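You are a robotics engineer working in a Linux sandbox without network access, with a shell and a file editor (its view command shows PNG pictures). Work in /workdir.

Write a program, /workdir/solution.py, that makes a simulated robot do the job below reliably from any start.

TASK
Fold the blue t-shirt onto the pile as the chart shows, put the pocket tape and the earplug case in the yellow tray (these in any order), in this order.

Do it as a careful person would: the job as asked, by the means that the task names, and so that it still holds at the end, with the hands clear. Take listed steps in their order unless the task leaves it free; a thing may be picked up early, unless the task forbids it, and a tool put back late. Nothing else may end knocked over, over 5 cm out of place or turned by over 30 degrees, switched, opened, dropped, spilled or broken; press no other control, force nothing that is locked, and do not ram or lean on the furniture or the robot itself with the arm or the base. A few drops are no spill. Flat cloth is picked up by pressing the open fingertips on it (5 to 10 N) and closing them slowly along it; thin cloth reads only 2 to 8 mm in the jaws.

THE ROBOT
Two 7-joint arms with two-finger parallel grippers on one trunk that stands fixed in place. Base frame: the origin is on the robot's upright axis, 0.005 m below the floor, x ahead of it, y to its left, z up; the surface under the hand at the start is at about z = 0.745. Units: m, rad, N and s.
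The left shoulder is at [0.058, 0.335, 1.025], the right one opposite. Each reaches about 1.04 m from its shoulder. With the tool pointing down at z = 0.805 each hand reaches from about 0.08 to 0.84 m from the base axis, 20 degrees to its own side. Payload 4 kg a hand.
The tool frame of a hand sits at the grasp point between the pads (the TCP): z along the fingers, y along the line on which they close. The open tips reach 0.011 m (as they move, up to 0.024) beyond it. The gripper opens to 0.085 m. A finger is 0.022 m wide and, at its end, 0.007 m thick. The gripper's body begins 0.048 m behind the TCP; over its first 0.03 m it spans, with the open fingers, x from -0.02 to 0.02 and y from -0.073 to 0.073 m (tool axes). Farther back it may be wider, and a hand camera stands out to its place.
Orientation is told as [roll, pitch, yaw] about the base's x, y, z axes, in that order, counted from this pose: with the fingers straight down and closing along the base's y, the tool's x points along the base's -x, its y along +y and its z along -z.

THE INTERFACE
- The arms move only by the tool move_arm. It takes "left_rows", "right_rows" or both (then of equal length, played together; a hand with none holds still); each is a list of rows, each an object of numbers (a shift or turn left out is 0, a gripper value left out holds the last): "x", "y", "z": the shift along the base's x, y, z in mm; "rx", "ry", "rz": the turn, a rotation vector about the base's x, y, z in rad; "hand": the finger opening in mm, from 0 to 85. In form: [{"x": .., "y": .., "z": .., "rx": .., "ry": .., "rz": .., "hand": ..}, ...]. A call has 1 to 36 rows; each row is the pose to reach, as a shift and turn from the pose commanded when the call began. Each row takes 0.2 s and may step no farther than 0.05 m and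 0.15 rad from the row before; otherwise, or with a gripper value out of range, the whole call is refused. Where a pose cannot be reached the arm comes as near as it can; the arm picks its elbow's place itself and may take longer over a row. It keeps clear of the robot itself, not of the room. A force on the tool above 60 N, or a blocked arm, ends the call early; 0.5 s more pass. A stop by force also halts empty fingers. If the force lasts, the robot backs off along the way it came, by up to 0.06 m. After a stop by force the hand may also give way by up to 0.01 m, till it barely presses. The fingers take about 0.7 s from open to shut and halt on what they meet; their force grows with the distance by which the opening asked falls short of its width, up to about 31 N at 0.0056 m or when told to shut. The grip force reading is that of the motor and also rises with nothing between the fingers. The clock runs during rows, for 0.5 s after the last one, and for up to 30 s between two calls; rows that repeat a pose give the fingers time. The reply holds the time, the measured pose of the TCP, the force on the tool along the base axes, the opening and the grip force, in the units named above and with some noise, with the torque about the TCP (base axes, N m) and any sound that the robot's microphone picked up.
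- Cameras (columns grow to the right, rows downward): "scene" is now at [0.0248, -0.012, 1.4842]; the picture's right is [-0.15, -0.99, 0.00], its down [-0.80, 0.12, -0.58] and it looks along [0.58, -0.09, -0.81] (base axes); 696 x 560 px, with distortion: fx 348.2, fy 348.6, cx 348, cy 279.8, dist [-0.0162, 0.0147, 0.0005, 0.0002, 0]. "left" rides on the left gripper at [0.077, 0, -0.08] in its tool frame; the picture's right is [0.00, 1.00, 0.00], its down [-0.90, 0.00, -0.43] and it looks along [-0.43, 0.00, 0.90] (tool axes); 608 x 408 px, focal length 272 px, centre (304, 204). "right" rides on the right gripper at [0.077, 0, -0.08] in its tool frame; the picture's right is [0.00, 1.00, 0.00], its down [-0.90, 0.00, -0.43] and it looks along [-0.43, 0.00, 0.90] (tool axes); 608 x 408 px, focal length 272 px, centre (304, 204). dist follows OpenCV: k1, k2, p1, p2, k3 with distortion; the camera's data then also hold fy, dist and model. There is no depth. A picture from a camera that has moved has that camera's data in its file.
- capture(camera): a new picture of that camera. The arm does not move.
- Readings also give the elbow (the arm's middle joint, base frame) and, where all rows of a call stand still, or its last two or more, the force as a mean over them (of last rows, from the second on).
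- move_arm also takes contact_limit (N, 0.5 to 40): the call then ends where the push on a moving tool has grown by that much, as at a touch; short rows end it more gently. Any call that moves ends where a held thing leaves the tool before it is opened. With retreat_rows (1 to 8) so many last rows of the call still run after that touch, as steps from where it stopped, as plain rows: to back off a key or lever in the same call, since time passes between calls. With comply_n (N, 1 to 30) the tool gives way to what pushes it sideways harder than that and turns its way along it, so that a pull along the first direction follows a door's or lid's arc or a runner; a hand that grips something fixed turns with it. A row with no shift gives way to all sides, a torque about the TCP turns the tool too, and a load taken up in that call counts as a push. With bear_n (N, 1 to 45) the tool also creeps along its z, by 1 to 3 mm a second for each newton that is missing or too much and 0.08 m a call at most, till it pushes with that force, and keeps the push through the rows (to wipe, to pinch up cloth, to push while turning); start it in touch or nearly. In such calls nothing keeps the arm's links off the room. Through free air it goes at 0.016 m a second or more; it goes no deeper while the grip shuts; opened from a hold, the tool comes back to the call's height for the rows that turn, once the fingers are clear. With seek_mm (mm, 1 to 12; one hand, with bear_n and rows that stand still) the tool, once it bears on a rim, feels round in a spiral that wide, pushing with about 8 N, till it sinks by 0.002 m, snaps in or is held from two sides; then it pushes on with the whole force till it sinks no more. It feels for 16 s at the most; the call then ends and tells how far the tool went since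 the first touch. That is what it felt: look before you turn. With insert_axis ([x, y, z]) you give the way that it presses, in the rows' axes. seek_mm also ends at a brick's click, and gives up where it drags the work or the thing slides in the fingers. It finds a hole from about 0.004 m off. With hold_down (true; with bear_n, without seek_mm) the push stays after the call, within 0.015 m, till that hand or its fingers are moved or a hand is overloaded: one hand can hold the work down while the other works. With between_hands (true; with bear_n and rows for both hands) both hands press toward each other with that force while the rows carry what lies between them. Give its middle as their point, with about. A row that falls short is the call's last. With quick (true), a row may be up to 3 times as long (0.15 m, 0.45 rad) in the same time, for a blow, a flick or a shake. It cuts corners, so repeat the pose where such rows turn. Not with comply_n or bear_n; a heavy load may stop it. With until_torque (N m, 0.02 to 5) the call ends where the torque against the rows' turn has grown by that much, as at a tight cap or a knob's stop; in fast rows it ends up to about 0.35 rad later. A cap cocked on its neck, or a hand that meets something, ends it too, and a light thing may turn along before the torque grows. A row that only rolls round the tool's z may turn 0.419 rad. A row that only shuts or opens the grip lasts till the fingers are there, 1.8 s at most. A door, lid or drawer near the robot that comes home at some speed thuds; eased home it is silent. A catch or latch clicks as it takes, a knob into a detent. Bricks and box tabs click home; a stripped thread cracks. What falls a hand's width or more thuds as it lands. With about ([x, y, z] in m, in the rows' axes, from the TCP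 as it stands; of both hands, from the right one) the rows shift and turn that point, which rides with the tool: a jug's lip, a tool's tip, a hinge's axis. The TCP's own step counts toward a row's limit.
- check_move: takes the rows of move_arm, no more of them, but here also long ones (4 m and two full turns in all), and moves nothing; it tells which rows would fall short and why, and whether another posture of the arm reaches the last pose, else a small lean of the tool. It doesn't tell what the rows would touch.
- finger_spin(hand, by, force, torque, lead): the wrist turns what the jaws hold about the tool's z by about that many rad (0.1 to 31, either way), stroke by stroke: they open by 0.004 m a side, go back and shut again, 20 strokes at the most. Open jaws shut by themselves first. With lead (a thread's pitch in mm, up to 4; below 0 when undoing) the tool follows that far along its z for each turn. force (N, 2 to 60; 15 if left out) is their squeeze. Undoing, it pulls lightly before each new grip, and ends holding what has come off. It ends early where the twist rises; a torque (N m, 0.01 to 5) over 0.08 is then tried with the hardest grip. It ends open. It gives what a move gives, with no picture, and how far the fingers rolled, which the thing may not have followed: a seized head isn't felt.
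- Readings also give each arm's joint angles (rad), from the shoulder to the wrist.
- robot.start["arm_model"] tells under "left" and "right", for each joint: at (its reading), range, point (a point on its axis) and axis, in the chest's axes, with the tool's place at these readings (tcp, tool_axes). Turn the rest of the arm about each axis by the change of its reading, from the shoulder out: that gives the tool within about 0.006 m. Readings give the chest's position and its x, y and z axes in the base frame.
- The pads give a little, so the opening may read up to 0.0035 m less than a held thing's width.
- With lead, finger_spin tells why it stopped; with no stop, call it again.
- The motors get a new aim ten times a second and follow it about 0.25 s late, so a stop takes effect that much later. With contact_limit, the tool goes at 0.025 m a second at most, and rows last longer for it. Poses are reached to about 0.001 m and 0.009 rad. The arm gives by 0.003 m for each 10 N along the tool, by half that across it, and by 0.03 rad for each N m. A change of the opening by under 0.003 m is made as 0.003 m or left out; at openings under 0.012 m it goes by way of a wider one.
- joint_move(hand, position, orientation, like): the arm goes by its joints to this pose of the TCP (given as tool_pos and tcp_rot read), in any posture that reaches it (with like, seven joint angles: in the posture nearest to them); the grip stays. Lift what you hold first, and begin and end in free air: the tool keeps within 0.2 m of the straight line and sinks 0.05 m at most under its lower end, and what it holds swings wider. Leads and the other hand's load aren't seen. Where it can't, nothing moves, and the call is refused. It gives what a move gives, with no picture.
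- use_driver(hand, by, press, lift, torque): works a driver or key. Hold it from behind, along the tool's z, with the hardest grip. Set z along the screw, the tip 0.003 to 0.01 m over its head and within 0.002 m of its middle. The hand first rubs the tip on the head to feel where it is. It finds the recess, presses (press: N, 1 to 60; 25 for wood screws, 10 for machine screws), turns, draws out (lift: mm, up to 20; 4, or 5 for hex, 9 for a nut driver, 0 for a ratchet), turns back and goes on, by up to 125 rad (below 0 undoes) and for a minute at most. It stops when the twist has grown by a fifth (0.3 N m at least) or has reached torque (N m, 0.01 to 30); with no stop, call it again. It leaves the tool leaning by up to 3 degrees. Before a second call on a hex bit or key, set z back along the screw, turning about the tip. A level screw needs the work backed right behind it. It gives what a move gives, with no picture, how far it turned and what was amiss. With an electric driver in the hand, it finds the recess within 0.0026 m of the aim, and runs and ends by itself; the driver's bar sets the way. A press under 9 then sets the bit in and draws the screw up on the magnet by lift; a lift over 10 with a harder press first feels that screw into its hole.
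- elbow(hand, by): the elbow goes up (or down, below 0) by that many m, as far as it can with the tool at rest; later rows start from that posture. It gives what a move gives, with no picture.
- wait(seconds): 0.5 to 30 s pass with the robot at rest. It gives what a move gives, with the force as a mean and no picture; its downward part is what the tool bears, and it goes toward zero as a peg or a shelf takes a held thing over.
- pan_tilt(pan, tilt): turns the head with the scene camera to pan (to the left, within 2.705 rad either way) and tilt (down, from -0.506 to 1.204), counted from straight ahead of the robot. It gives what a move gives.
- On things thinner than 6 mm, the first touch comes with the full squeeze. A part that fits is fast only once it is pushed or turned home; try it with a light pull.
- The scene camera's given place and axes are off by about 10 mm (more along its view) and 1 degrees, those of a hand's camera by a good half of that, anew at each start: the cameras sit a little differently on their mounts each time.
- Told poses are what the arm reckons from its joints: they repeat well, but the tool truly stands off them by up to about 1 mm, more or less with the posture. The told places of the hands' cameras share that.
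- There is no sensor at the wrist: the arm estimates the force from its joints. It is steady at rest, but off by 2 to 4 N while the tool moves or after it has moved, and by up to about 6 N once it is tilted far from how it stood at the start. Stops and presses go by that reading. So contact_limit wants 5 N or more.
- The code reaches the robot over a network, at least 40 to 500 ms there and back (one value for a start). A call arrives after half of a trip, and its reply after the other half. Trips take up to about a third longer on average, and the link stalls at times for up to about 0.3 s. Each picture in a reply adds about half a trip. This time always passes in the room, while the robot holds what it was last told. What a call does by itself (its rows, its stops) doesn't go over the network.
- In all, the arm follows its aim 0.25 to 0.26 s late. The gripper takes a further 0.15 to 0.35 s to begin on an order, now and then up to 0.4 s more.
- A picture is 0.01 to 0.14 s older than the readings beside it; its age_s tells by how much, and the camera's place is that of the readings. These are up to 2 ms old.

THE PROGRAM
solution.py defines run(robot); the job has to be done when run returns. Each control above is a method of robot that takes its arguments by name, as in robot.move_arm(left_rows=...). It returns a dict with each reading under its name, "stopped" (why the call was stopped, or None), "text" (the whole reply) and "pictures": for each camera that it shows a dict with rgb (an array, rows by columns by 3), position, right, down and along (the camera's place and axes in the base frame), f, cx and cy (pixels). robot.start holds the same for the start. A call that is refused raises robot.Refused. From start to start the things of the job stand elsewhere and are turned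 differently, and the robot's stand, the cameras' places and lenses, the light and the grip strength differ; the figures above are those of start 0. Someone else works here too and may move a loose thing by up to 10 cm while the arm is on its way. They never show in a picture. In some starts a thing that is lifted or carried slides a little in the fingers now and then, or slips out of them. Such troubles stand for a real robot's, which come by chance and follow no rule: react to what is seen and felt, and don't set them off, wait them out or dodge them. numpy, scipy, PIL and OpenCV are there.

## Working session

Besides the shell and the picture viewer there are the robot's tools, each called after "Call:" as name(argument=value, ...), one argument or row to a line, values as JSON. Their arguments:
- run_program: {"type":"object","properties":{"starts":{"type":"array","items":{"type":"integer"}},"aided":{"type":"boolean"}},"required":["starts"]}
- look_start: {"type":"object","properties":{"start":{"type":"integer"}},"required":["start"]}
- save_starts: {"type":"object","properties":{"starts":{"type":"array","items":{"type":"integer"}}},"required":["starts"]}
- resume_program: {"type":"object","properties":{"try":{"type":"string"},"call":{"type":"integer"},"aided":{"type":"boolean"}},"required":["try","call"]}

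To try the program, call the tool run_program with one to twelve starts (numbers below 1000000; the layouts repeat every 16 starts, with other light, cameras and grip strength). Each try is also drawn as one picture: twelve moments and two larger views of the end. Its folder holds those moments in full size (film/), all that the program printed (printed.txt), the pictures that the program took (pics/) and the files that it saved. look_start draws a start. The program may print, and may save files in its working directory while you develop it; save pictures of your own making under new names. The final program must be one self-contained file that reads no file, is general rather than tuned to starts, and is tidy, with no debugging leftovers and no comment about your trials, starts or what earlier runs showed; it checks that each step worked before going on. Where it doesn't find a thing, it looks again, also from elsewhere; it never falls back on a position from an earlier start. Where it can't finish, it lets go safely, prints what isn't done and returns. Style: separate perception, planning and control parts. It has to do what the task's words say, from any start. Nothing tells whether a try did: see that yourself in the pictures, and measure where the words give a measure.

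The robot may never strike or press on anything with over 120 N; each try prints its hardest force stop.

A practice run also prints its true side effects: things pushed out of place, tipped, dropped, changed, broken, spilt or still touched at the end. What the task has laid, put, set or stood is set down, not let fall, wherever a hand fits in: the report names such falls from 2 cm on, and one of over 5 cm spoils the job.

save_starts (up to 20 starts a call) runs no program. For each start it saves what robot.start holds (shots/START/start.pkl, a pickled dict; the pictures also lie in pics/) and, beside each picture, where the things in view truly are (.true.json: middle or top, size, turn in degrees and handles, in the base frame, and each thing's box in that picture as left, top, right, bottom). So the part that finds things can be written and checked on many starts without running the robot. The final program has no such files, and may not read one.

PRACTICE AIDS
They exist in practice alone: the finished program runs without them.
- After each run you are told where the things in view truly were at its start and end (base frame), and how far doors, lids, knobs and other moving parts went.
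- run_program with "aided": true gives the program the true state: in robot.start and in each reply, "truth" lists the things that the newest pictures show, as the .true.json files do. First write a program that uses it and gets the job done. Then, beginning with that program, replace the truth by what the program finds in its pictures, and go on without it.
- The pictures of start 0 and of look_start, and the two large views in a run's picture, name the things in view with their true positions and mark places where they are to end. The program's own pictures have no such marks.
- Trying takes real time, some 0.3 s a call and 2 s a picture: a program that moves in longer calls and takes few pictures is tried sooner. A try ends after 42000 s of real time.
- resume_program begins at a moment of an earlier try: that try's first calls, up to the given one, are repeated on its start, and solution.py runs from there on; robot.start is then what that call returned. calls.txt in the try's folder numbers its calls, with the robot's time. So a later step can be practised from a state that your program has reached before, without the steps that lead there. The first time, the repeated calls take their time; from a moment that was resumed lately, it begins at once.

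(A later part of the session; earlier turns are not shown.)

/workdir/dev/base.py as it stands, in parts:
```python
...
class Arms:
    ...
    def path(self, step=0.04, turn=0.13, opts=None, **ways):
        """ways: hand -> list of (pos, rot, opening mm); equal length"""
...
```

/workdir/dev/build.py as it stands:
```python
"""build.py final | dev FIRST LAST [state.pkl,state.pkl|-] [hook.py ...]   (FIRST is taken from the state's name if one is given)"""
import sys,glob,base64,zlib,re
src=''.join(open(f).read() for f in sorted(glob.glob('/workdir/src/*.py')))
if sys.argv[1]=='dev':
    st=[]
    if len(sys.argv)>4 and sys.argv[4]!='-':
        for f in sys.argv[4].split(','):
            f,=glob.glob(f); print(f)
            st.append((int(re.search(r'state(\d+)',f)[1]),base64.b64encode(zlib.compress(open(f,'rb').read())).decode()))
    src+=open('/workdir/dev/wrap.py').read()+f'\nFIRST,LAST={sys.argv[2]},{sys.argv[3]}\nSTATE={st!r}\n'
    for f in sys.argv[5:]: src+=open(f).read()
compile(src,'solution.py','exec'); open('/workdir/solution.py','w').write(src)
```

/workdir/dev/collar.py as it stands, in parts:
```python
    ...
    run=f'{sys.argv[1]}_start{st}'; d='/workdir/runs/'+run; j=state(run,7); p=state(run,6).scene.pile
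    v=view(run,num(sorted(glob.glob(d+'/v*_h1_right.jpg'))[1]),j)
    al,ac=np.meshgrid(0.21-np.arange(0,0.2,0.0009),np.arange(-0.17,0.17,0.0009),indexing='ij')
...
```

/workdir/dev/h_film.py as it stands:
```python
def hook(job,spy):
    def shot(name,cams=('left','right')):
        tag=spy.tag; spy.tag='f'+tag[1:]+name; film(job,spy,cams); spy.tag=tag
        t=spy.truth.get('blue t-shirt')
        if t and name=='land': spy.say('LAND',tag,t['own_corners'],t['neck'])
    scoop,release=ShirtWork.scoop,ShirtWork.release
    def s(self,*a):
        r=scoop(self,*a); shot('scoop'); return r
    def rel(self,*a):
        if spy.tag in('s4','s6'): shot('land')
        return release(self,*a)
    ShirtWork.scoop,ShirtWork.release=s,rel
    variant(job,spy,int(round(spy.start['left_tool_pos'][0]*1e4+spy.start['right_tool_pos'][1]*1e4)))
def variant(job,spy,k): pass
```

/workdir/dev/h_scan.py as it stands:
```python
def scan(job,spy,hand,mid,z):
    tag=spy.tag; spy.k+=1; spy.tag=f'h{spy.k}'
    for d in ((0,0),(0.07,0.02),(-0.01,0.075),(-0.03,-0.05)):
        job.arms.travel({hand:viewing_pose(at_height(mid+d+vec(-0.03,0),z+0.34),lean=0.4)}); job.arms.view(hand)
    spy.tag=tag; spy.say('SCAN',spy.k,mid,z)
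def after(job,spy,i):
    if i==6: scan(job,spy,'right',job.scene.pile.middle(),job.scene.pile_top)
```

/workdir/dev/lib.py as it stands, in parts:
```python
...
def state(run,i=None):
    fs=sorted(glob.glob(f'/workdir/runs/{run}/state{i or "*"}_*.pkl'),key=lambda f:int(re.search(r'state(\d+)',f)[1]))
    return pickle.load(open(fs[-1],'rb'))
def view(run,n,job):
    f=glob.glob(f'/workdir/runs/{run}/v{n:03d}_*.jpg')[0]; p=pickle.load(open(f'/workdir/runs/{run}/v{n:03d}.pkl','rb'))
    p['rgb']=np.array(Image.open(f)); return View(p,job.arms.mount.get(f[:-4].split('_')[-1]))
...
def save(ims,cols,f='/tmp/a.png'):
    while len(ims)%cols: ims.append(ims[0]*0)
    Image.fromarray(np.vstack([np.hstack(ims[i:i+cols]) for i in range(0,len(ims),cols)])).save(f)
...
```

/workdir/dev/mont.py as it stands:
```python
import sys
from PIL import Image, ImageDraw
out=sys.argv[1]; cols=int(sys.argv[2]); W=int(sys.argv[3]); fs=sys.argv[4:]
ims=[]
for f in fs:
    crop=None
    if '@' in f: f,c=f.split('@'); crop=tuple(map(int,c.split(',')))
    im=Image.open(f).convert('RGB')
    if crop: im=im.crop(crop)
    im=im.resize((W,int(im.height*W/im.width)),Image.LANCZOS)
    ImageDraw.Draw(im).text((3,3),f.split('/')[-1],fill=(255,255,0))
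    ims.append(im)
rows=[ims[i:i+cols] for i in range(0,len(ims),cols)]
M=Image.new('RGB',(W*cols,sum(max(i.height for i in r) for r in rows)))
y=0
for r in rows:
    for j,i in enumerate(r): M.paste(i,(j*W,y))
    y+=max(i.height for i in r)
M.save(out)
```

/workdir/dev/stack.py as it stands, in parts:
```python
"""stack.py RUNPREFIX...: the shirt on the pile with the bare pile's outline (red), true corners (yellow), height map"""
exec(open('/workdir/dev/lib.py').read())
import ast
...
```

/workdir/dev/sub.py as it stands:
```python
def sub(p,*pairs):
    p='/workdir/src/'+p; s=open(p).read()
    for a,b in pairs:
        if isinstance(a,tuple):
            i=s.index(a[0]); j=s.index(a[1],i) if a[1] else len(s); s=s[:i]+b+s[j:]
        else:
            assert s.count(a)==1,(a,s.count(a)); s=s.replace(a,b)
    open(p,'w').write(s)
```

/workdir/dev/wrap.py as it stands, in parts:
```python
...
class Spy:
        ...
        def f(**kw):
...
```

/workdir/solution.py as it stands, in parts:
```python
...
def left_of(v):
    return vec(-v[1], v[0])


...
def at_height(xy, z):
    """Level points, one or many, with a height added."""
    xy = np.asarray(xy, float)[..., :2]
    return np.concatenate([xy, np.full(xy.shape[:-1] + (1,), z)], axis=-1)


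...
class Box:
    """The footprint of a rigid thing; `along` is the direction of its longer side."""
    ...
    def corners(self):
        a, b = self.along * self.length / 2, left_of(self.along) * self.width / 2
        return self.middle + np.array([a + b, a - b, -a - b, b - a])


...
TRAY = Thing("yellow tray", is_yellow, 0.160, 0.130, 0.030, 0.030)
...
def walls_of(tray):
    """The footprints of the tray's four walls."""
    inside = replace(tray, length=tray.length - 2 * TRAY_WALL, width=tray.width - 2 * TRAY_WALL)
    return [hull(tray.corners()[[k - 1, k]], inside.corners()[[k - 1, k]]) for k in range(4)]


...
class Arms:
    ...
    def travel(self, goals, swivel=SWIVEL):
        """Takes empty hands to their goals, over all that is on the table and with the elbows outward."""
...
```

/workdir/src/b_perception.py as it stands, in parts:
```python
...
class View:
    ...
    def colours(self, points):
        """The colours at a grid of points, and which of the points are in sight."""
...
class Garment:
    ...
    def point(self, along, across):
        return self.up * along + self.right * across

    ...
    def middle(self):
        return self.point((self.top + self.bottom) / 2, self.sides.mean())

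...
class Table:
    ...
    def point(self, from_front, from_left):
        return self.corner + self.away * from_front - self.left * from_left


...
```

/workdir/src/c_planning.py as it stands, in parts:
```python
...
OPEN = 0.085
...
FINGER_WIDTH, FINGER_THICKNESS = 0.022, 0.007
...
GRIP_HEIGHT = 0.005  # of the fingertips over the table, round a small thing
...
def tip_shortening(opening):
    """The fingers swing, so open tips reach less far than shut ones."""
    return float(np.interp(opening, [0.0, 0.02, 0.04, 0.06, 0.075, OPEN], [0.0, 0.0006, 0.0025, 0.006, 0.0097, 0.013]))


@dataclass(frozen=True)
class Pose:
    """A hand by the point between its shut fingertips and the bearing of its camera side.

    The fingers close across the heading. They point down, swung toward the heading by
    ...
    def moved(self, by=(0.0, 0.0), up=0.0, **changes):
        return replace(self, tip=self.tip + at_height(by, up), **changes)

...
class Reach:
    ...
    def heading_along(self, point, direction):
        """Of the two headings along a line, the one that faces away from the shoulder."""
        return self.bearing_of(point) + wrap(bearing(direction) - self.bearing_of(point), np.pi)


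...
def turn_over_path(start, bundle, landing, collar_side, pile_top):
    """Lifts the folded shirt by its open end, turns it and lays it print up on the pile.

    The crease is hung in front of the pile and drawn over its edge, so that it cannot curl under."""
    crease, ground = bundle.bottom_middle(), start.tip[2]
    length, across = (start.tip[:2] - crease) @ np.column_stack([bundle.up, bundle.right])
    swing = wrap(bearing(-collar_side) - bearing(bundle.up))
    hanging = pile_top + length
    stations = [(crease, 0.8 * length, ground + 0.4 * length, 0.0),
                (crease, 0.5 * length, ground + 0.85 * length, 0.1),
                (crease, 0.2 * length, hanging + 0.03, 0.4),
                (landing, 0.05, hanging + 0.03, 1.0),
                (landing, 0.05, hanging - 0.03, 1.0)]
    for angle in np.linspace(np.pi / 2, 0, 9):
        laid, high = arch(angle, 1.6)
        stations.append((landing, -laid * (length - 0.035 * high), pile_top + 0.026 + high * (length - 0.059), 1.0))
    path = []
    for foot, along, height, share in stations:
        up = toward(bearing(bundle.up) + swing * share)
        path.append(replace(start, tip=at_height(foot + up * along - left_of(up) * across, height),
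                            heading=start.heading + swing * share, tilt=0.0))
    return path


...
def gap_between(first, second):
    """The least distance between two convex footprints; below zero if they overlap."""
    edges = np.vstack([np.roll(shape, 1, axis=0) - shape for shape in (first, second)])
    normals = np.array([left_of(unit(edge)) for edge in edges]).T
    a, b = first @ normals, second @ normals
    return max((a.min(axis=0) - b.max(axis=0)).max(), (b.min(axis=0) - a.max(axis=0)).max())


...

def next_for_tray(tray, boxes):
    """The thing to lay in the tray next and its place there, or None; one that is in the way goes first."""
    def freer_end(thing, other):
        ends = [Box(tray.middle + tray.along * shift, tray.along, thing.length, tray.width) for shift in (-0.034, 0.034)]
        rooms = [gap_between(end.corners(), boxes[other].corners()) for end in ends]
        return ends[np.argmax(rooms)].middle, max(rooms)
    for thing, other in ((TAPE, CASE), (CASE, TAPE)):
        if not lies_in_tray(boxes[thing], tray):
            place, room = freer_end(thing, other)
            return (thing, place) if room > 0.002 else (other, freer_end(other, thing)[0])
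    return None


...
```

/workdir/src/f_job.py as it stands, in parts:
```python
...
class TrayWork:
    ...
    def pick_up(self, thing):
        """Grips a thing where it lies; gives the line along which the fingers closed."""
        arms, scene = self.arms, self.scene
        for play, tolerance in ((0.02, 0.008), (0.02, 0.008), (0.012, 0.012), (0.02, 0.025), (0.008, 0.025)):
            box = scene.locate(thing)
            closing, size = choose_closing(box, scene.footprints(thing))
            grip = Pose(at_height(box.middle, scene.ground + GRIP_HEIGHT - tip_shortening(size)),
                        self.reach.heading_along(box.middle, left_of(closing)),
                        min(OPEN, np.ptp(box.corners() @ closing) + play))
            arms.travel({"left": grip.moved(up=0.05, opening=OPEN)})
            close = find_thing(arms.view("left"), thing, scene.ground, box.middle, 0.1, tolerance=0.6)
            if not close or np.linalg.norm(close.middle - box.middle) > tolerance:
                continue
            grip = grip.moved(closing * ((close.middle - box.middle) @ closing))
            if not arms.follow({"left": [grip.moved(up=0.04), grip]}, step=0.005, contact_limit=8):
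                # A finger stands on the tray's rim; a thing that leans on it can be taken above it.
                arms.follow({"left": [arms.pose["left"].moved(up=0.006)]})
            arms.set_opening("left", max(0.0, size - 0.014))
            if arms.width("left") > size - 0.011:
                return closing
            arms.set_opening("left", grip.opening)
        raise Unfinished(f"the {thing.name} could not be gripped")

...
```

View /tmp/a.png

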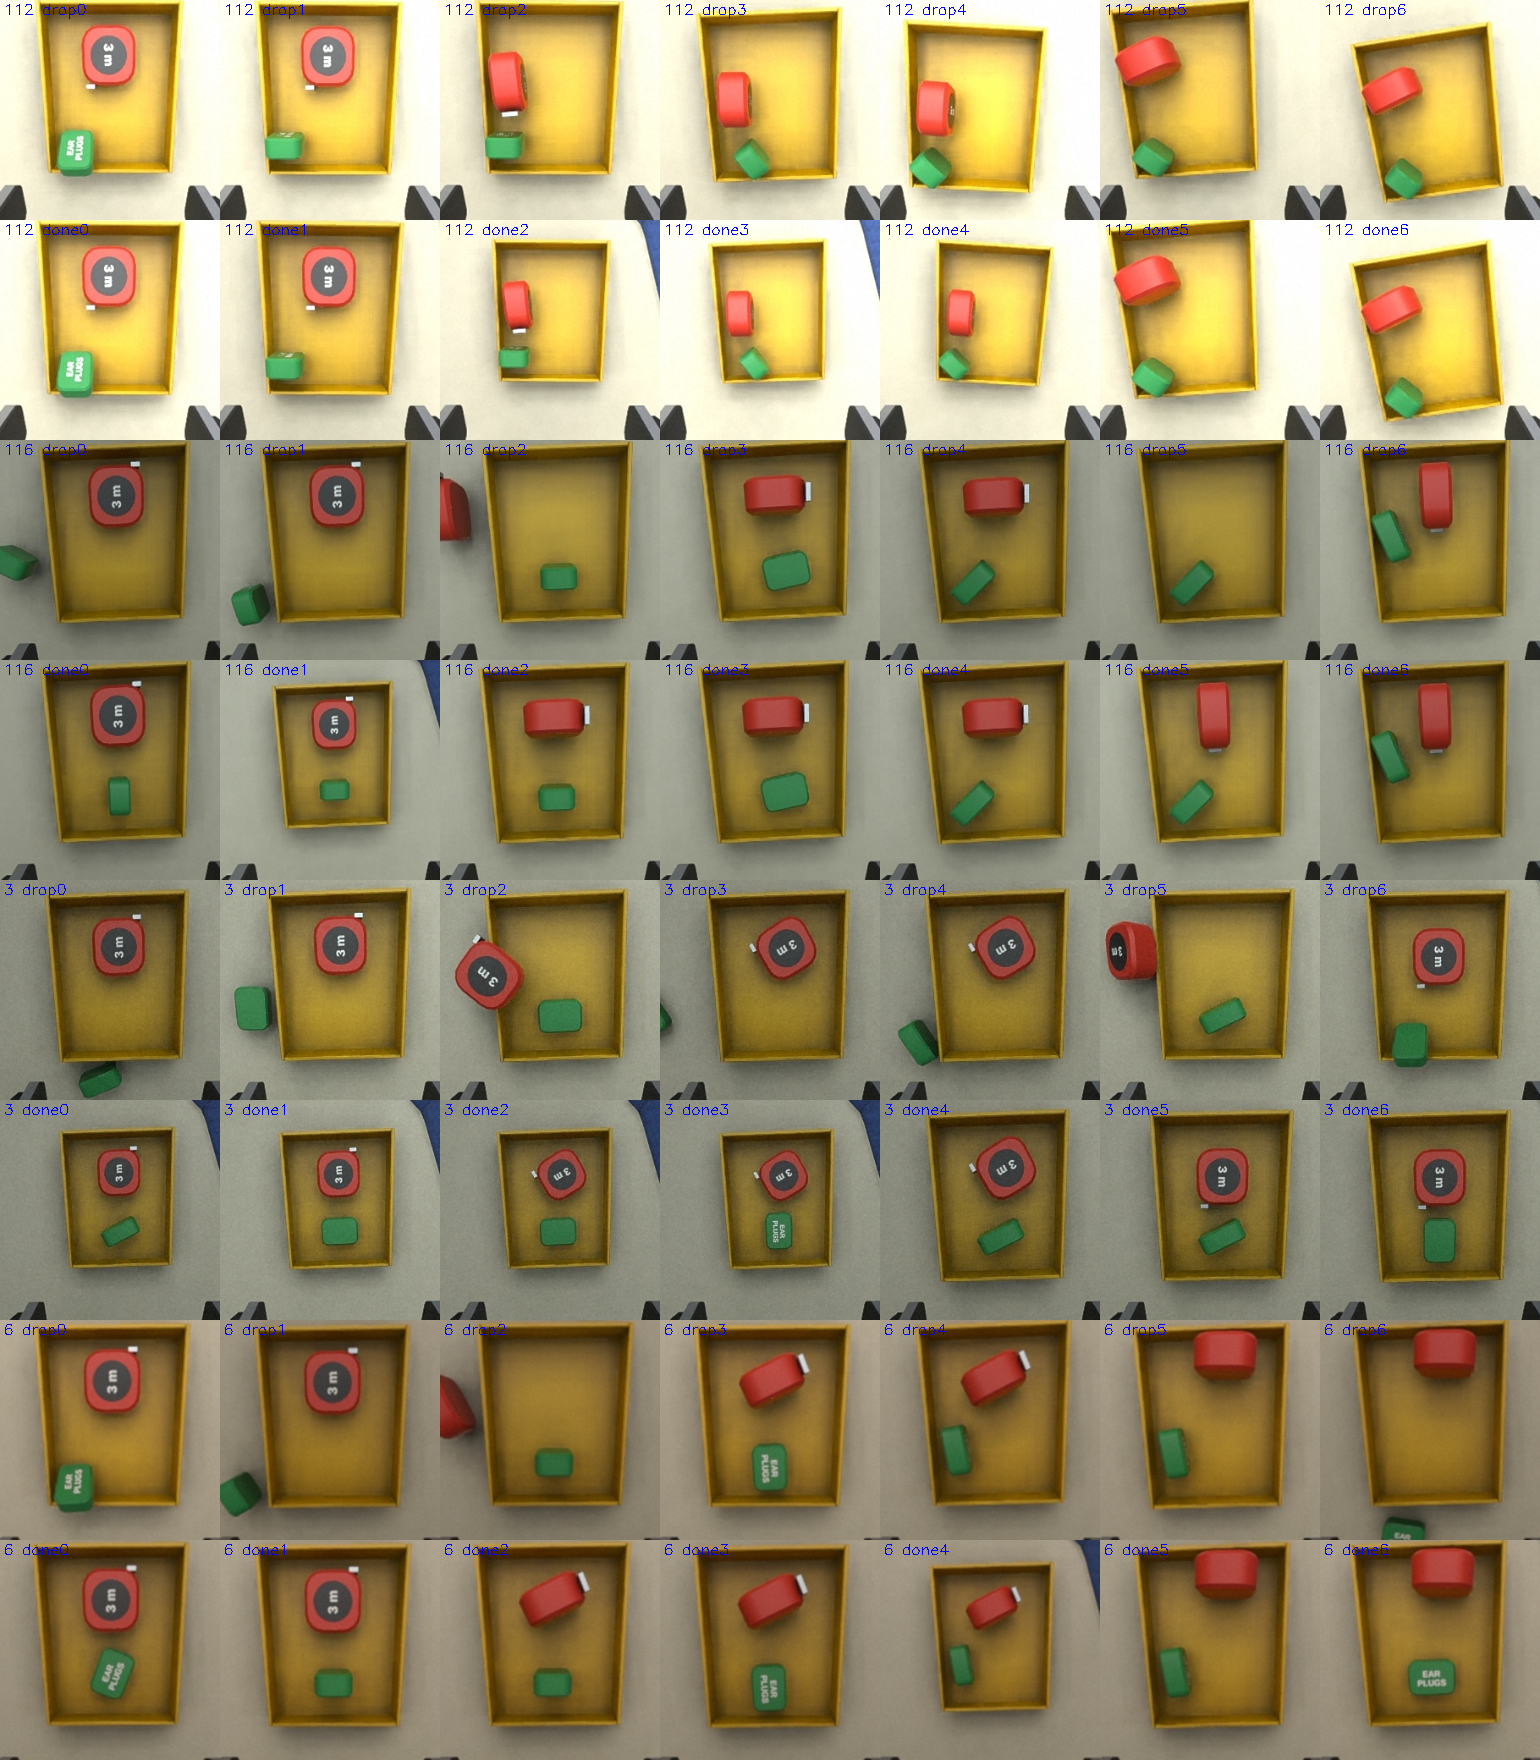

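```bash
cd /workdir && cat > /tmp/e.py <<'E'
import sys; sys.path.insert(0,'/workdir/dev')
from sub import sub
sub('c_planning.py',('''def next_for_tray(''','''def thing_grip(reach, box, closing, play, tray, ground):
    """The open hand round a small thing; it stays over the tray's rim if a wall would come between the fingers."""
    span = np.ptp(box.corners() @ closing)
    jaws = Box(box.middle, closing, min(OPEN, span + play), FINGER_WIDTH)
    over_rim = any(gap_between(jaws.corners(), wall) < 0 for wall in walls_of(tray))
    height = ground + GRIP_HEIGHT + (TRAY.height if over_rim else 0.0) - tip_shortening(span)
    return Pose(at_height(box.middle, height), reach.heading_along(box.middle, left_of(closing)), jaws.length)


def next_for_tray('''))
sub('f_job.py',(('''            grip = Pose(at_height(box.middle, scene.ground + GRIP''','''            arms.travel({"left": grip.moved(up=0.05'''),
'''            grip = thing_grip(self.reach, box, closing, play, scene.boxes[TRAY], scene.ground)
'''))
E
python3 /tmp/e.py; python3 dev/build.py final; cp -r src old/src_v12; cat dev/stack.py; diff runs/055_start69/solution.py old/solution_057.py | head -30; python3 dev/stack.py 055
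```

```text
"""stack.py RUNPREFIX...: the shirt on the pile with the bare pile's outline (red), true corners (yellow), height map"""
exec(open('/workdir/dev/lib.py').read())
import ast
def sq(p,r=0.002): return np.array(p[:2])+np.array([[r,r],[r,-r],[-r,-r],[-r,r]])
ims=[]
for d in sorted(sum((glob.glob(f'/workdir/runs/{a}*') for a in sys.argv[1:]),[])):
    run=d.split('/')[-1]
    if not glob.glob(d+'/v*_f6land_left.jpg'): continue
    j=state(run,7 if glob.glob(d+'/state7_*') else 6); s=j.scene; pile=state(run,6).scene.pile
    log=open(d+'/log.txt').read().split('=== STEP 6')[1].split('=== STEP 7')[0]
    L=[(pile.outline,(255,0,0))]
    m=re.search(r'true blue t-shirt (.*)',log)
    if m:
        t=ast.literal_eval(m[1]); L+=[(sq(p),(255,255,0)) for p in t['corners']+[t['neck']]]+[(sq(p),(0,255,0)) for p in t['own_corners']]
        loc=lambda p:np.round((np.array(p)[...,:2]-pile.middle())@np.column_stack([pile.up,pile.right])*1e3).astype(int).tolist()
        print(run,'pile %.3f %.3f stack %.3f %.3f'%(pile.length,pile.width,s.pile.length,s.pile.width),'corners',loc(t['corners']),'hem',loc(t['own_corners'][:2]),'neck',loc(t['neck']),'top',round((t['top_z']-s.pile_top)*1e3),'true pile',[loc(ast.literal_eval(x)['centre']) for x in re.findall(r'true folded t-shirtTrue (.*)',log)])
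    f=sorted(glob.glob(d+f'/v*_s6_right.jpg'))[-1]; v=view(run,int(f.split('/v')[-1][:3]),j); v.rgb=np.clip((v.rgb-15)*1.8,0,255)
    sc=scans(run,j)
    ims+=[topview(v,s.pile_top+0.012,pile.middle(),0.22,0.0012,L)]+[x[1] for x in sc[:1]]
save([cv2.resize(i,(260,260),interpolation=cv2.INTER_AREA) for i in ims] if len(ims)>12 else ims,6 if len(ims)>12 else 4)
549c549
<                  plies=4, depths=(0.114,), lean_cost=12)
---
>                  plies=4, depths=(0.115,), lean_cost=12)
567c567
< HEM_FOLD = Fold(HEM, roundness=1.25, drawn_at=0, landing_plies={"left": 4, "right": 4}, swerve=0.03)
---
> HEM_FOLD = Fold(HEM, roundness=1.25, drawn_at=0, landing_plies={"left": 4, "right": 4}, swerve=0.022)
569c569
< HEM_SETBACK = 0.078  # behind the shoulders: the hem creeps forward when the shirt is turned over
---
> HEM_SETBACK = 0.075  # behind the shoulders: the hem creeps forward when the shirt is turned over
716c716
<     return pile.bottom_middle() + pile.point((pile.length - bundle.length) / 2 + 0.003, -0.003)
---
>     return pile.bottom_middle() + pile.point((pile.length - bundle.length) / 2 + 0.008, -0.005)
1300c1300
<         self.fold(FAR_FOLD, self.scene.pile.width + 0.006, prepare)
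---
>         self.fold(FAR_FOLD, self.scene.pile.width + 0.004, prepare)
1337c1337,1338
<         paths = {h: fold_path(arms.reach[h], starts[h].moved(draw), normal, crease, heights[h] + PLY, fold) for h in hands}
---
>         paths = {h: fold_path(arms.reach[h], starts[h].moved(draw), normal, crease, heights[h] + PLY, fold)
>                  for h in hands}
1535,1628d1535
< 
< # ---------------- development wrapper ----------------
< import pickle, time, traceback, base64, zlib, os
< np.set_printoptions(precision=3, suppress=True, linewidth=200)
055_start69 pile 0.353 0.270 stack 0.363 0.291 corners [[140, -130], [-190, -119], [-171, 155], [164, 111]] hem [[99, -63], [81, 90]] neck [159, 5] top 37 true pile [[-3, 1]]
055_start75 pile 0.350 0.270 stack 0.364 0.278 corners [[-170, -151], [-180, 121], [148, 108], [164, -128]] hem [[109, -43], [85, 42]] neck [148, -1] top 33 true pile [[3, -2]]
055_start76 pile 0.352 0.270 stack 0.365 0.278 corners [[153, -124], [-177, -136], [-179, 138], [157, 108]] hem [[115, -69], [83, 41]] neck [163, -1] top 35 true pile [[2, 0]]
055_start77 pile 0.354 0.271 stack 0.362 0.286 corners [[-179, -135], [-172, 151], [156, 112], [149, -126]] hem [[107, -63], [70, 93]] neck [155, 13] top 36 true pile [[-3, -5]]
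055_start78 pile 0.352 0.270 stack 0.364 0.280 corners [[157, -123], [-184, -140], [-180, 133], [147, 105]] hem [[110, -54], [59, 73]] neck [148, 5] top 35 true pile [[3, 1]]
055_start79 pile 0.351 0.270 stack 0.363 0.278 corners [[155, -114], [-182, -132], [-180, 143], [149, 112]] hem [[104, -34], [101, 35]] neck [151, 13] top 37 true pile [[12, 0]]
055_start81 pile 0.352 0.271 stack 0.356 0.280 corners [[-183, -136], [-178, 138], [152, 107], [152, -126]] hem [[114, -51], [64, 76]] neck [155, -1] top 33 true pile [[3, -2]]
055_start82 pile 0.351 0.269 stack 0.356 0.284 corners [[139, -135], [-186, -129], [-161, 154], [155, 110]] hem [[86, -89], [99, 33]] neck [155, 1] top 37 true pile [[-2, -5]]
055_start83 pile 0.350 0.269 stack 0.356 0.272 corners [[149, -129], [-186, -127], [-180, 135], [117, 126]] hem [[100, -33], [110, 39]] neck [153, -16] top 35 true pile [[5, -1]]
055_start84 pile 0.351 0.270 stack 0.370 0.282 corners [[-171, -145], [-183, 129], [149, 115], [171, -115]] hem [[121, -53], [78, 48]] neck [165, 12] top 32 true pile [[4, -4]]
055_start85 pile 0.350 0.268 stack 0.359 0.276 corners [[154, -122], [-183, -129], [-173, 143], [152, 100]] hem [[109, -42], [77, 47]] neck [153, 7] top 35 true pile [[1, -1]]
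055_start87 pile 0.351 0.269 stack 0.358 0.285 corners [[140, -132], [-185, -128], [-184, 145], [147, 104]] hem [[94, -74], [72, 80]] neck [147, 9] top 34 true pile [[-3, 1]]
```

View /tmp/a.png

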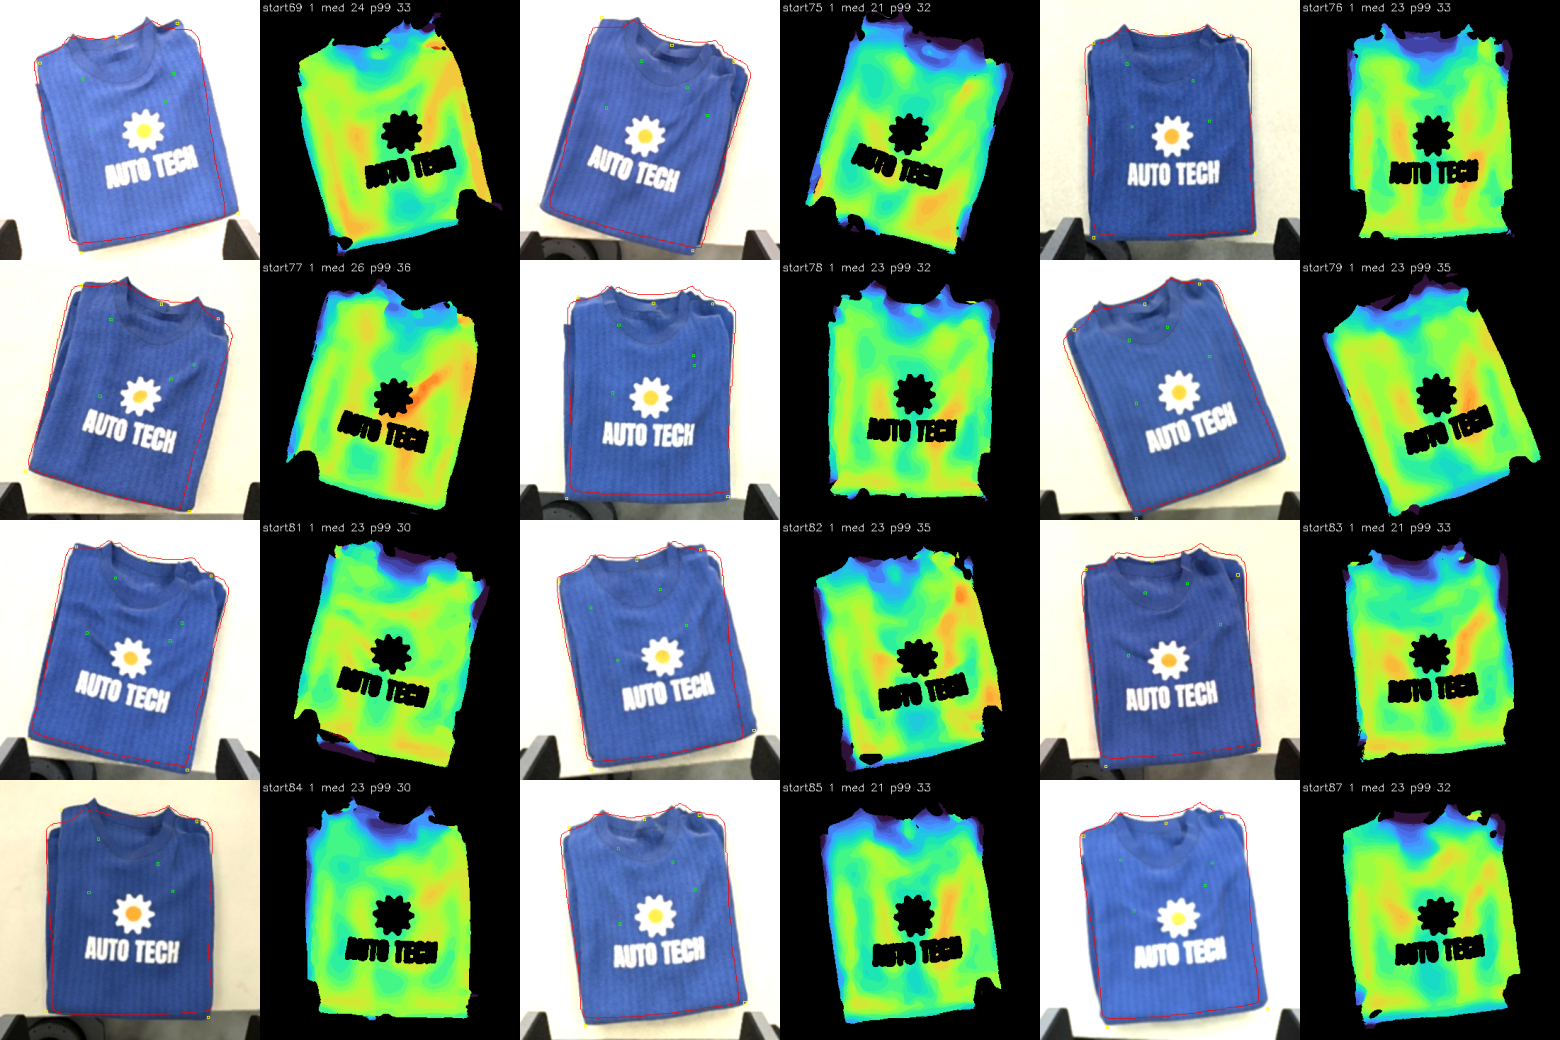

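```bash
cd /workdir && cat > /tmp/e.py <<'E'
import sys; sys.path.insert(0,'/workdir/dev')
from sub import sub
sub('c_planning.py',('''        path.append(replace(start, tip=at_height(foot + up * along - left_of(up) * across, height),
''','''        aside = across + np.sign(across) * SHOULDER_SPREAD * share
        path.append(replace(start, tip=at_height(foot + up * along - left_of(up) * aside, height),
'''),('''

@dataclass(frozen=True)
class Bite''','''SHOULDER_SPREAD = 0.008  # of each hand while the shirt hangs, so that the collar does not sag between them


@dataclass(frozen=True)
class Bite'''))
E
python3 /tmp/e.py; ls runs/055_start{83,81,77,87}/state6*; python3 dev/build.py dev 6 7 'runs/055_start83/state6*,runs/055_start81/state6*,runs/055_start77/state6*,runs/055_start87/state6*' dev/h_film.py dev/h_scan.py
```

```text
runs/055_start77/state6_call163.pkl
runs/055_start81/state6_call165.pkl
runs/055_start83/state6_call161.pkl
runs/055_start87/state6_call167.pkl
runs/055_start83/state6_call161.pkl
runs/055_start81/state6_call165.pkl
runs/055_start77/state6_call163.pkl
runs/055_start87/state6_call167.pkl
```

Call:
resume_program(
  try="055_start83",
  call=161,
  aided=true,
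)

```text
start 83: the program ran to its end; ended at 437 s after 41 calls; force stops 0; side effects: ww tray was pushed out of place; ww pile was pushed out of place; picture: runs/060_start83/film.png
truly, at the start (base frame, m): blue t-shirt middle [0.739, -0.256, 0.745], its own corners (two of the hem, then the upper outer ends) [[0.998, -0.617, 0.745], [0.5, -0.63, 0.745], [0.373, -0.084, 0.744], [1.096, -0.065, 0.744]], the middle of its top edge [0.731, 0.057, 0.744], 100% lying open; pocket tape middle [0.382, 0.166, 0.756], turned -97.0 degrees; yellow tray top [0.533, 0.163, 0.747], turned -88.0 degrees; earplug case middle [0.39, 0.321, 0.753], turned 120.0 degrees; yellow tray middle [0.533, 0.163, 0.758], turned -88.0 degrees
truly, at the end (base frame, m): blue t-shirt middle [0.502, -0.341, 0.793], its own corners (two of the hem, then the upper outer ends) [[0.625, -0.285, 0.791], [0.645, -0.371, 0.788], [0.524, -0.269, 0.801], [0.575, -0.416, 0.791]], the middle of its top edge [0.686, -0.306, 0.784], 28% lying open; pocket tape middle [0.676, 0.288, 0.756], turned -89.0 degrees; yellow tray top [0.825, 0.306, 0.747], turned -89.0 degrees; earplug case middle [0.675, 0.349, 0.753], turned -89.0 degrees; folded t-shirt middle [0.53, -0.338, 0.772], turned -85.0 degrees; folded t-shirt middle [0.546, -0.34, 0.752], turned -87.0 degrees
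real 578
```

Call:
resume_program(
  try="055_start81",
  call=165,
  aided=true,
)

```text
start 81: the program ran to its end; ended at 435 s after 41 calls; force stops 0; side effects: ww tray was pushed out of place; ww pile was pushed out of place; picture: runs/061_start81/film.png
truly, at the start (base frame, m): blue t-shirt middle [0.723, -0.247, 0.74], its own corners (two of the hem, then the upper outer ends) [[0.937, -0.636, 0.739], [0.442, -0.59, 0.739], [0.379, -0.033, 0.739], [1.1, -0.099, 0.739]], the middle of its top edge [0.751, 0.065, 0.739], 100% lying open; pocket tape middle [0.423, 0.203, 0.751], turned -82.0 degrees; yellow tray top [0.567, 0.193, 0.742], turned -95.0 degrees; earplug case middle [0.41, 0.288, 0.748], turned -131.0 degrees; yellow tray middle [0.567, 0.193, 0.753], turned -95.0 degrees
truly, at the end (base frame, m): blue t-shirt middle [0.493, -0.395, 0.788], its own corners (two of the hem, then the upper outer ends) [[0.635, -0.351, 0.793], [0.563, -0.488, 0.788], [0.545, -0.331, 0.79], [0.534, -0.464, 0.786]], the middle of its top edge [0.67, -0.431, 0.778], 28% lying open; pocket tape middle [0.749, 0.353, 0.751], turned 85.0 degrees; yellow tray top [0.893, 0.294, 0.742], turned -95.0 degrees; earplug case middle [0.743, 0.291, 0.748], turned -95.0 degrees; folded t-shirt middle [0.512, -0.4, 0.767], turned -102.0 degrees; folded t-shirt middle [0.526, -0.415, 0.747], turned -105.0 degrees
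real 549
```

Call:
resume_program(
  try="055_start77",
  call=163,
  aided=true,
)

```text
start 77: the program ran to its end; ended at 475 s after 41 calls; force stops 0; side effects: ww tray was pushed out of place; ww pile was pushed out of place; picture: runs/062_start77/film.png
truly, at the start (base frame, m): blue t-shirt middle [0.714, -0.199, 0.752], its own corners (two of the hem, then the upper outer ends) [[0.962, -0.567, 0.752], [0.465, -0.566, 0.752], [0.352, -0.016, 0.751], [1.076, -0.017, 0.751]], the middle of its top edge [0.714, 0.114, 0.751], 100% lying open; pocket tape middle [0.372, 0.381, 0.763], turned -125.0 degrees; yellow tray top [0.519, 0.226, 0.754], turned -90.0 degrees; earplug case middle [0.449, 0.094, 0.76], turned 162.0 degrees; yellow tray middle [0.519, 0.226, 0.765], turned -90.0 degrees
truly, at the end (base frame, m): blue t-shirt middle [0.517, -0.383, 0.8], its own corners (two of the hem, then the upper outer ends) [[0.655, -0.335, 0.802], [0.58, -0.493, 0.803], [0.541, -0.329, 0.811], [0.56, -0.449, 0.798]], the middle of its top edge [0.692, -0.429, 0.791], 29% lying open; pocket tape middle [0.694, 0.342, 0.763], turned -90.0 degrees; yellow tray top [0.84, 0.36, 0.754], turned -90.0 degrees; earplug case middle [0.692, 0.402, 0.76], turned -90.0 degrees; folded t-shirt middle [0.534, -0.378, 0.779], turned -105.0 degrees; folded t-shirt middle [0.546, -0.383, 0.759], turned -108.0 degrees
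real 548
```

Call:
resume_program(
  try="055_start87",
  call=167,
  aided=true,
)

```text
start 87: the program ran to its end; ended at 410 s after 41 calls; force stops 0; side effects: ww pile was pushed out of place; ww tray was pushed out of place; picture: runs/063_start87/film.png
truly, at the start (base frame, m): blue t-shirt middle [0.683, -0.25, 0.743], its own corners (two of the hem, then the upper outer ends) [[0.912, -0.63, 0.742], [0.415, -0.604, 0.742], [0.331, -0.049, 0.742], [1.054, -0.087, 0.742]], the middle of its top edge [0.699, 0.063, 0.742], 100% lying open; pocket tape middle [0.365, 0.161, 0.753], turned 124.0 degrees; yellow tray top [0.51, 0.185, 0.744], turned -93.0 degrees; earplug case middle [0.355, 0.285, 0.75], turned 135.0 degrees; yellow tray middle [0.51, 0.185, 0.755], turned -93.0 degrees
truly, at the end (base frame, m): blue t-shirt middle [0.491, -0.391, 0.791], its own corners (two of the hem, then the upper outer ends) [[0.605, -0.298, 0.791], [0.597, -0.46, 0.791], [0.516, -0.334, 0.803], [0.564, -0.439, 0.794]], the middle of its top edge [0.659, -0.377, 0.781], 29% lying open; pocket tape middle [0.723, 0.353, 0.753], turned -93.0 degrees; yellow tray top [0.868, 0.302, 0.744], turned -93.0 degrees; earplug case middle [0.72, 0.296, 0.75], turned 87.0 degrees; folded t-shirt middle [0.511, -0.387, 0.77], turned -84.0 degrees; folded t-shirt middle [0.527, -0.384, 0.749], turned -86.0 degrees
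real 505
```

```bash
cd /workdir && for d in runs/06[0-3]_*; do s=${d##*_}; cp runs/055_$s/state6_* $d/; done; python3 dev/stack.py 055_start83 055_start81 055_start77 055_start87 060 061 062 063 | cut -c1-190; cat > dev/ab.py <<'E'
"""ab.py run run ...: pile-aligned views of the shirt on the pile, with the held pose (left camera) below"""
exec(open('/workdir/dev/lib.py').read())
ims=[]; num=lambda f:int(f.split('/v')[-1][:3])
for a in sys.argv[1:]:
  for d in sorted(glob.glob(f'/workdir/runs/{a}*')):
    run=d.split('/')[-1]; j=state(run,7); p=state(run,6).scene.pile
    v=view(run,num(sorted(glob.glob(d+'/v*_h1_right.jpg'))[0]),j)
    al,ac=np.meshgrid(0.21-np.arange(0,0.41,0.0009),np.arange(-0.17,0.17,0.0009),indexing='ij')
    im=v.colours(at_height(p.middle()+p.point(al[...,None],ac[...,None]),j.scene.pile_top+0.015))[0]
    im=np.clip((im-15)*170/np.median(im[150:,100:280,2]),0,255).astype(np.uint8).copy()
    o=(p.outline-p.middle()); cv2.polylines(im,[np.column_stack([(o@p.right+0.17)/0.0009,(0.21-o@p.up)/0.0009]).astype(np.int32)],True,(255,0,0))
    cv2.putText(im,run,(3,15),0,0.5,(255,0,0)); ims.append(im)
save(ims,4)
E
python3 dev/ab.py 055_start83 055_start81 055_start77 055_start87 060 061 062 063
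```

```text
055_start77 pile 0.354 0.271 stack 0.362 0.286 corners [[-179, -135], [-172, 151], [156, 112], [149, -126]] hem [[107, -63], [70, 93]] neck [155, 13] top 36 true pile [[-3, -5]]
055_start81 pile 0.352 0.271 stack 0.356 0.280 corners [[-183, -136], [-178, 138], [152, 107], [152, -126]] hem [[114, -51], [64, 76]] neck [155, -1] top 33 true pile [[3, -2]]
055_start83 pile 0.350 0.269 stack 0.356 0.272 corners [[149, -129], [-186, -127], [-180, 135], [117, 126]] hem [[100, -33], [110, 39]] neck [153, -16] top 35 true pile [[5, -1]]
055_start87 pile 0.351 0.269 stack 0.358 0.285 corners [[140, -132], [-185, -128], [-184, 145], [147, 104]] hem [[94, -74], [72, 80]] neck [147, 9] top 34 true pile [[-3, 1]]
060_start83 pile 0.350 0.269 stack 0.363 0.275 corners [[155, -134], [-188, -122], [-173, 140], [158, 97]] hem [[105, -45], [117, 43]] neck [164, -18] top 33 true pile [[6, -1]]
061_start81 pile 0.352 0.271 stack 0.359 0.283 corners [[-177, -137], [-170, 136], [154, 106], [160, -132]] hem [[113, -76], [71, 73]] neck [164, -5] top 36 true pile [[3, -2]]
062_start77 pile 0.354 0.271 stack 0.361 0.290 corners [[-176, -138], [-168, 147], [160, 112], [154, -133]] hem [[103, -78], [72, 94]] neck [163, 2] top 36 true pile [[-3, -5]]
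063_start87 pile 0.351 0.269 stack 0.358 0.290 corners [[150, -129], [-182, -132], [-181, 139], [154, 113]] hem [[100, -77], [74, 83]] neck [145, 7] top 33 true pile [[-3, 1]]
```

View /tmp/a.png

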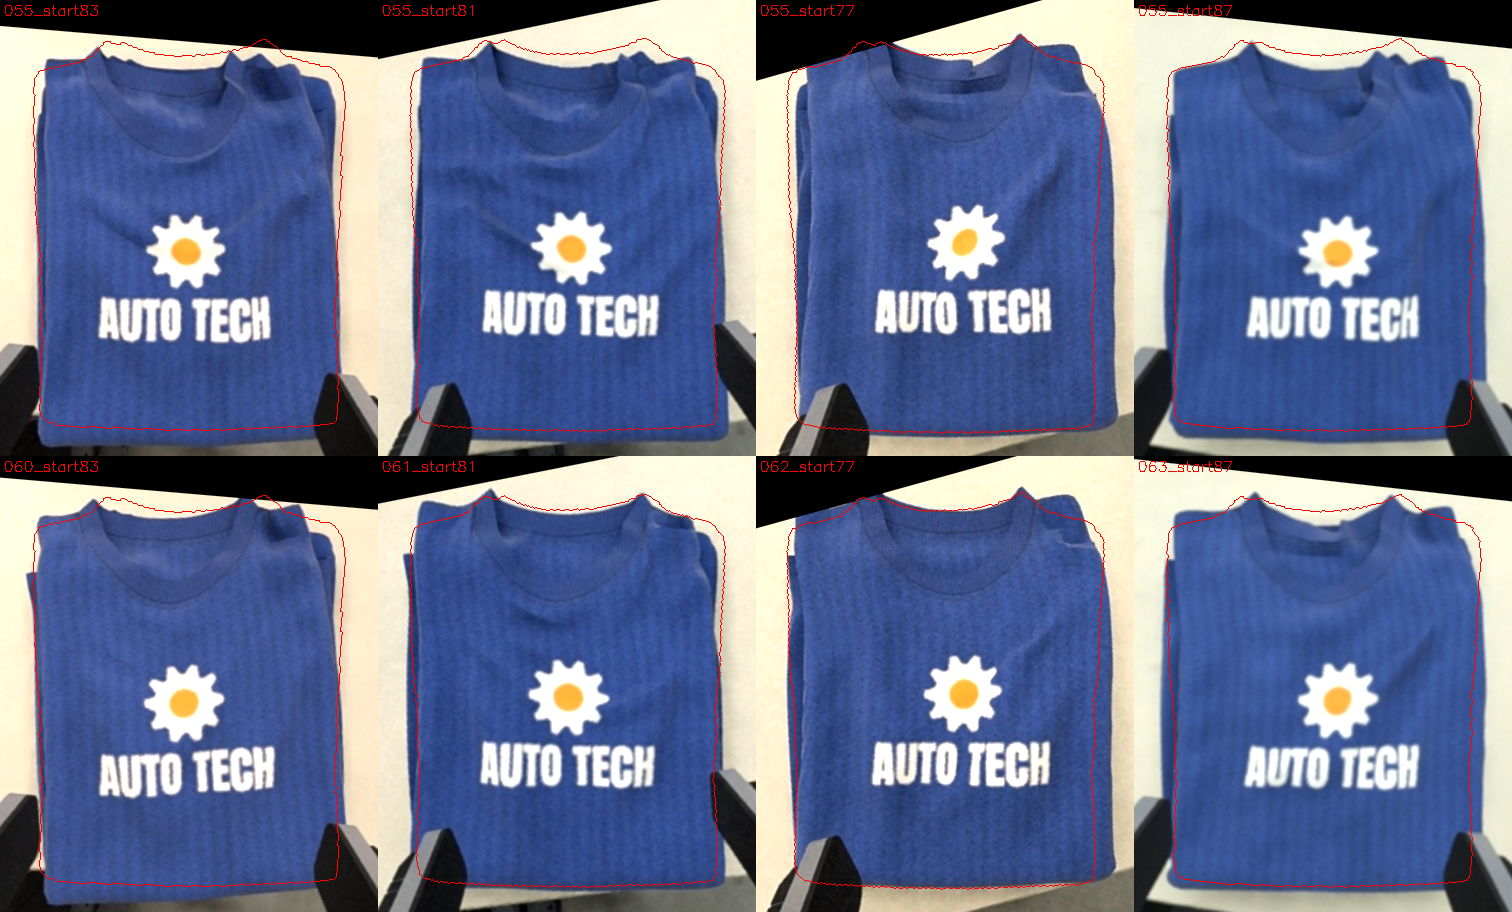

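```bash
cd /workdir && for d in runs/055_start{83,87} runs/06[0-3]_*; do echo $d; sed -n '/=== STEP 6/,$p' $d/log.txt | grep -B12 "^LAND" | grep "^      " | cut -c1-80; done; python3 dev/mont.py /tmp/a.png 4 480 runs/06[0-3]_*/v*f6scoop_right.jpg runs/06[0-3]_*/v*f6scoop_left.jpg runs/06[0-3]_*/v*f6land_right.jpg runs/06[0-3]_*/v*f6land_left.jpg
```

```text
runs/055_start83
      l [0.6092, 0.0884, 0.8784] F [0.2, 1.8, -1.3] w 0.0072 g 30.4 q [ 0.1  1. 
      r [0.4063, 0.0747, 0.8777] F [0.6, 0.2, -1.2] w 0.008 g 33.1 q [ 0.5  0.8 
      l [0.5243, -0.2162, 0.9188] F [-0.1, 0.6, -1.4] w 0.0068 g 28.8 q [ 0.8  1
      r [0.546, -0.4208, 0.92] F [-0.7, 0.1, -0.4] w 0.0076 g 32.9 q [-0.9  1.1 
      l [0.5831, -0.2095, 0.8306] F [0.0, 0.3, 0.1] w 0.0068 g 28.4 q [ 0.7  1.3
      r [0.6041, -0.4131, 0.8307] F [0.1, 0.5, -0.3] w 0.0076 g 33.2 q [-0.7  1.
runs/055_start87
      l [0.6415, 0.0307, 0.876] F [-1.6, 2.2, -0.6] w 0.0085 g 32.3 q [ 0.2  1.1
      r [0.4372, 0.0425, 0.8759] F [2.0, -0.4, -2.5] w 0.0075 g 32.5 q [ 0.3  0.
      l [0.4959, -0.2747, 0.9294] F [-0.7, 0.9, 0.1] w 0.0082 g 31.5 q [ 0.9  1.
      r [0.5249, -0.4808, 0.934] F [-0.4, 0.4, -2.7] w 0.0075 g 31.8 q [-1.   1.
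      l [0.5663, -0.2655, 0.8296] F [-0.5, 1.7, 1.0] w 0.0082 g 31.5 q [ 0.8  1.
      r [0.5992, -0.4721, 0.8286] F [-2.4, -0.5, -2.4] w 0.0075 g 31.4 q [-0.8  
runs/060_start83
      l [0.6098, 0.0857, 0.8761] F [-0.9, 0.6, 0.6] w 0.0076 g 35.4 q [ 0.1  1. 
      r [0.4073, 0.0732, 0.876] F [0.2, 1.2, -1.9] w 0.0088 g 34.5 q [ 0.4  0.8 
      l [0.5262, -0.2073, 0.9181] F [-1.5, -3.2, -1.9] w 0.0072 g 33.7 q [ 0.8  
      r [0.5494, -0.4246, 0.9182] F [0.1, 2.3, -0.3] w 0.0084 g 33.2 q [-0.8  1.
      l [0.5839, -0.2013, 0.8309] F [-2.6, -0.9, 1.9] w 0.0072 g 33.7 q [ 0.7  1
      r [0.6089, -0.4192, 0.8314] F [0.2, 2.7, 1.0] w 0.0084 g 33.5 q [-0.7  1.2
runs/061_start81
      l [0.6478, 0.0062, 0.8723] F [0.5, 0.4, -0.5] w 0.0092 g 25.7 q [ 0.3  1.1
      r [0.4444, 0.0273, 0.8735] F [2.2, -1.6, -0.5] w 0.0092 g 28.3 q [ 0.3  0.
      l [0.5596, -0.2842, 0.8953] F [0.4, -2.8, 0.1] w 0.0087 g 25.2 q [ 0.8  1.
      r [0.5234, -0.504, 0.8975] F [0.9, 2.4, 1.3] w 0.0087 g 27.2 q [-1.   1.1 
      l [0.6022, -0.2928, 0.825] F [-0.7, -2.8, 0.0] w 0.0092 g 25.4 q [ 0.7  1.
      r [0.5676, -0.514, 0.826] F [-1.9, 1.8, 2.2] w 0.0087 g 27.2 q [-0.9  1.3 
runs/062_start77
      l [0.6254, 0.053, 0.8859] F [-2.7, 0.6, -0.6] w 0.0093 g 27.3 q [ 0.2  1. 
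      r [0.4288, 0.056, 0.8872] F [0.4, -0.8, -0.6] w 0.0087 g 27.6 q [ 0.3  0.8
      l [0.6037, -0.2788, 0.8909] F [-1.5, -0.7, -1.4] w 0.0087 g 25.6 q [ 0.7  
      r [0.5579, -0.4894, 0.8927] F [0.8, 1.4, 1.1] w 0.0084 g 26.9 q [-0.9  1.2
      l [0.6334, -0.286, 0.8363] F [-2.1, -0.3, -0.4] w 0.0087 g 26.1 q [ 0.7  1
      r [0.5883, -0.4982, 0.8384] F [1.3, 1.6, 0.8] w 0.0087 g 26.9 q [-0.9  1.3
runs/063_start87
      l [0.6415, 0.0307, 0.8762] F [-0.9, 1.7, -1.5] w 0.0088 g 29.5 q [ 0.2  1.
      r [0.436, 0.0412, 0.8757] F [1.1, -0.7, -1.3] w 0.0082 g 32.1 q [ 0.3  0.8
      l [0.4973, -0.2656, 0.9301] F [-1.1, -2.3, -0.7] w 0.0085 g 28.4 q [ 0.8  
      r [0.5314, -0.486, 0.9329] F [-1.3, 0.4, -1.0] w 0.0075 g 30.4 q [-1.   1.
      l [0.57, -0.2563, 0.8295] F [-1.5, -1.9, -0.4] w 0.0085 g 28.3 q [ 0.8  1.
      r [0.6035, -0.4784, 0.8295] F [-0.9, 2.3, -0.7] w 0.0075 g 30.5 q [-0.8  1
```

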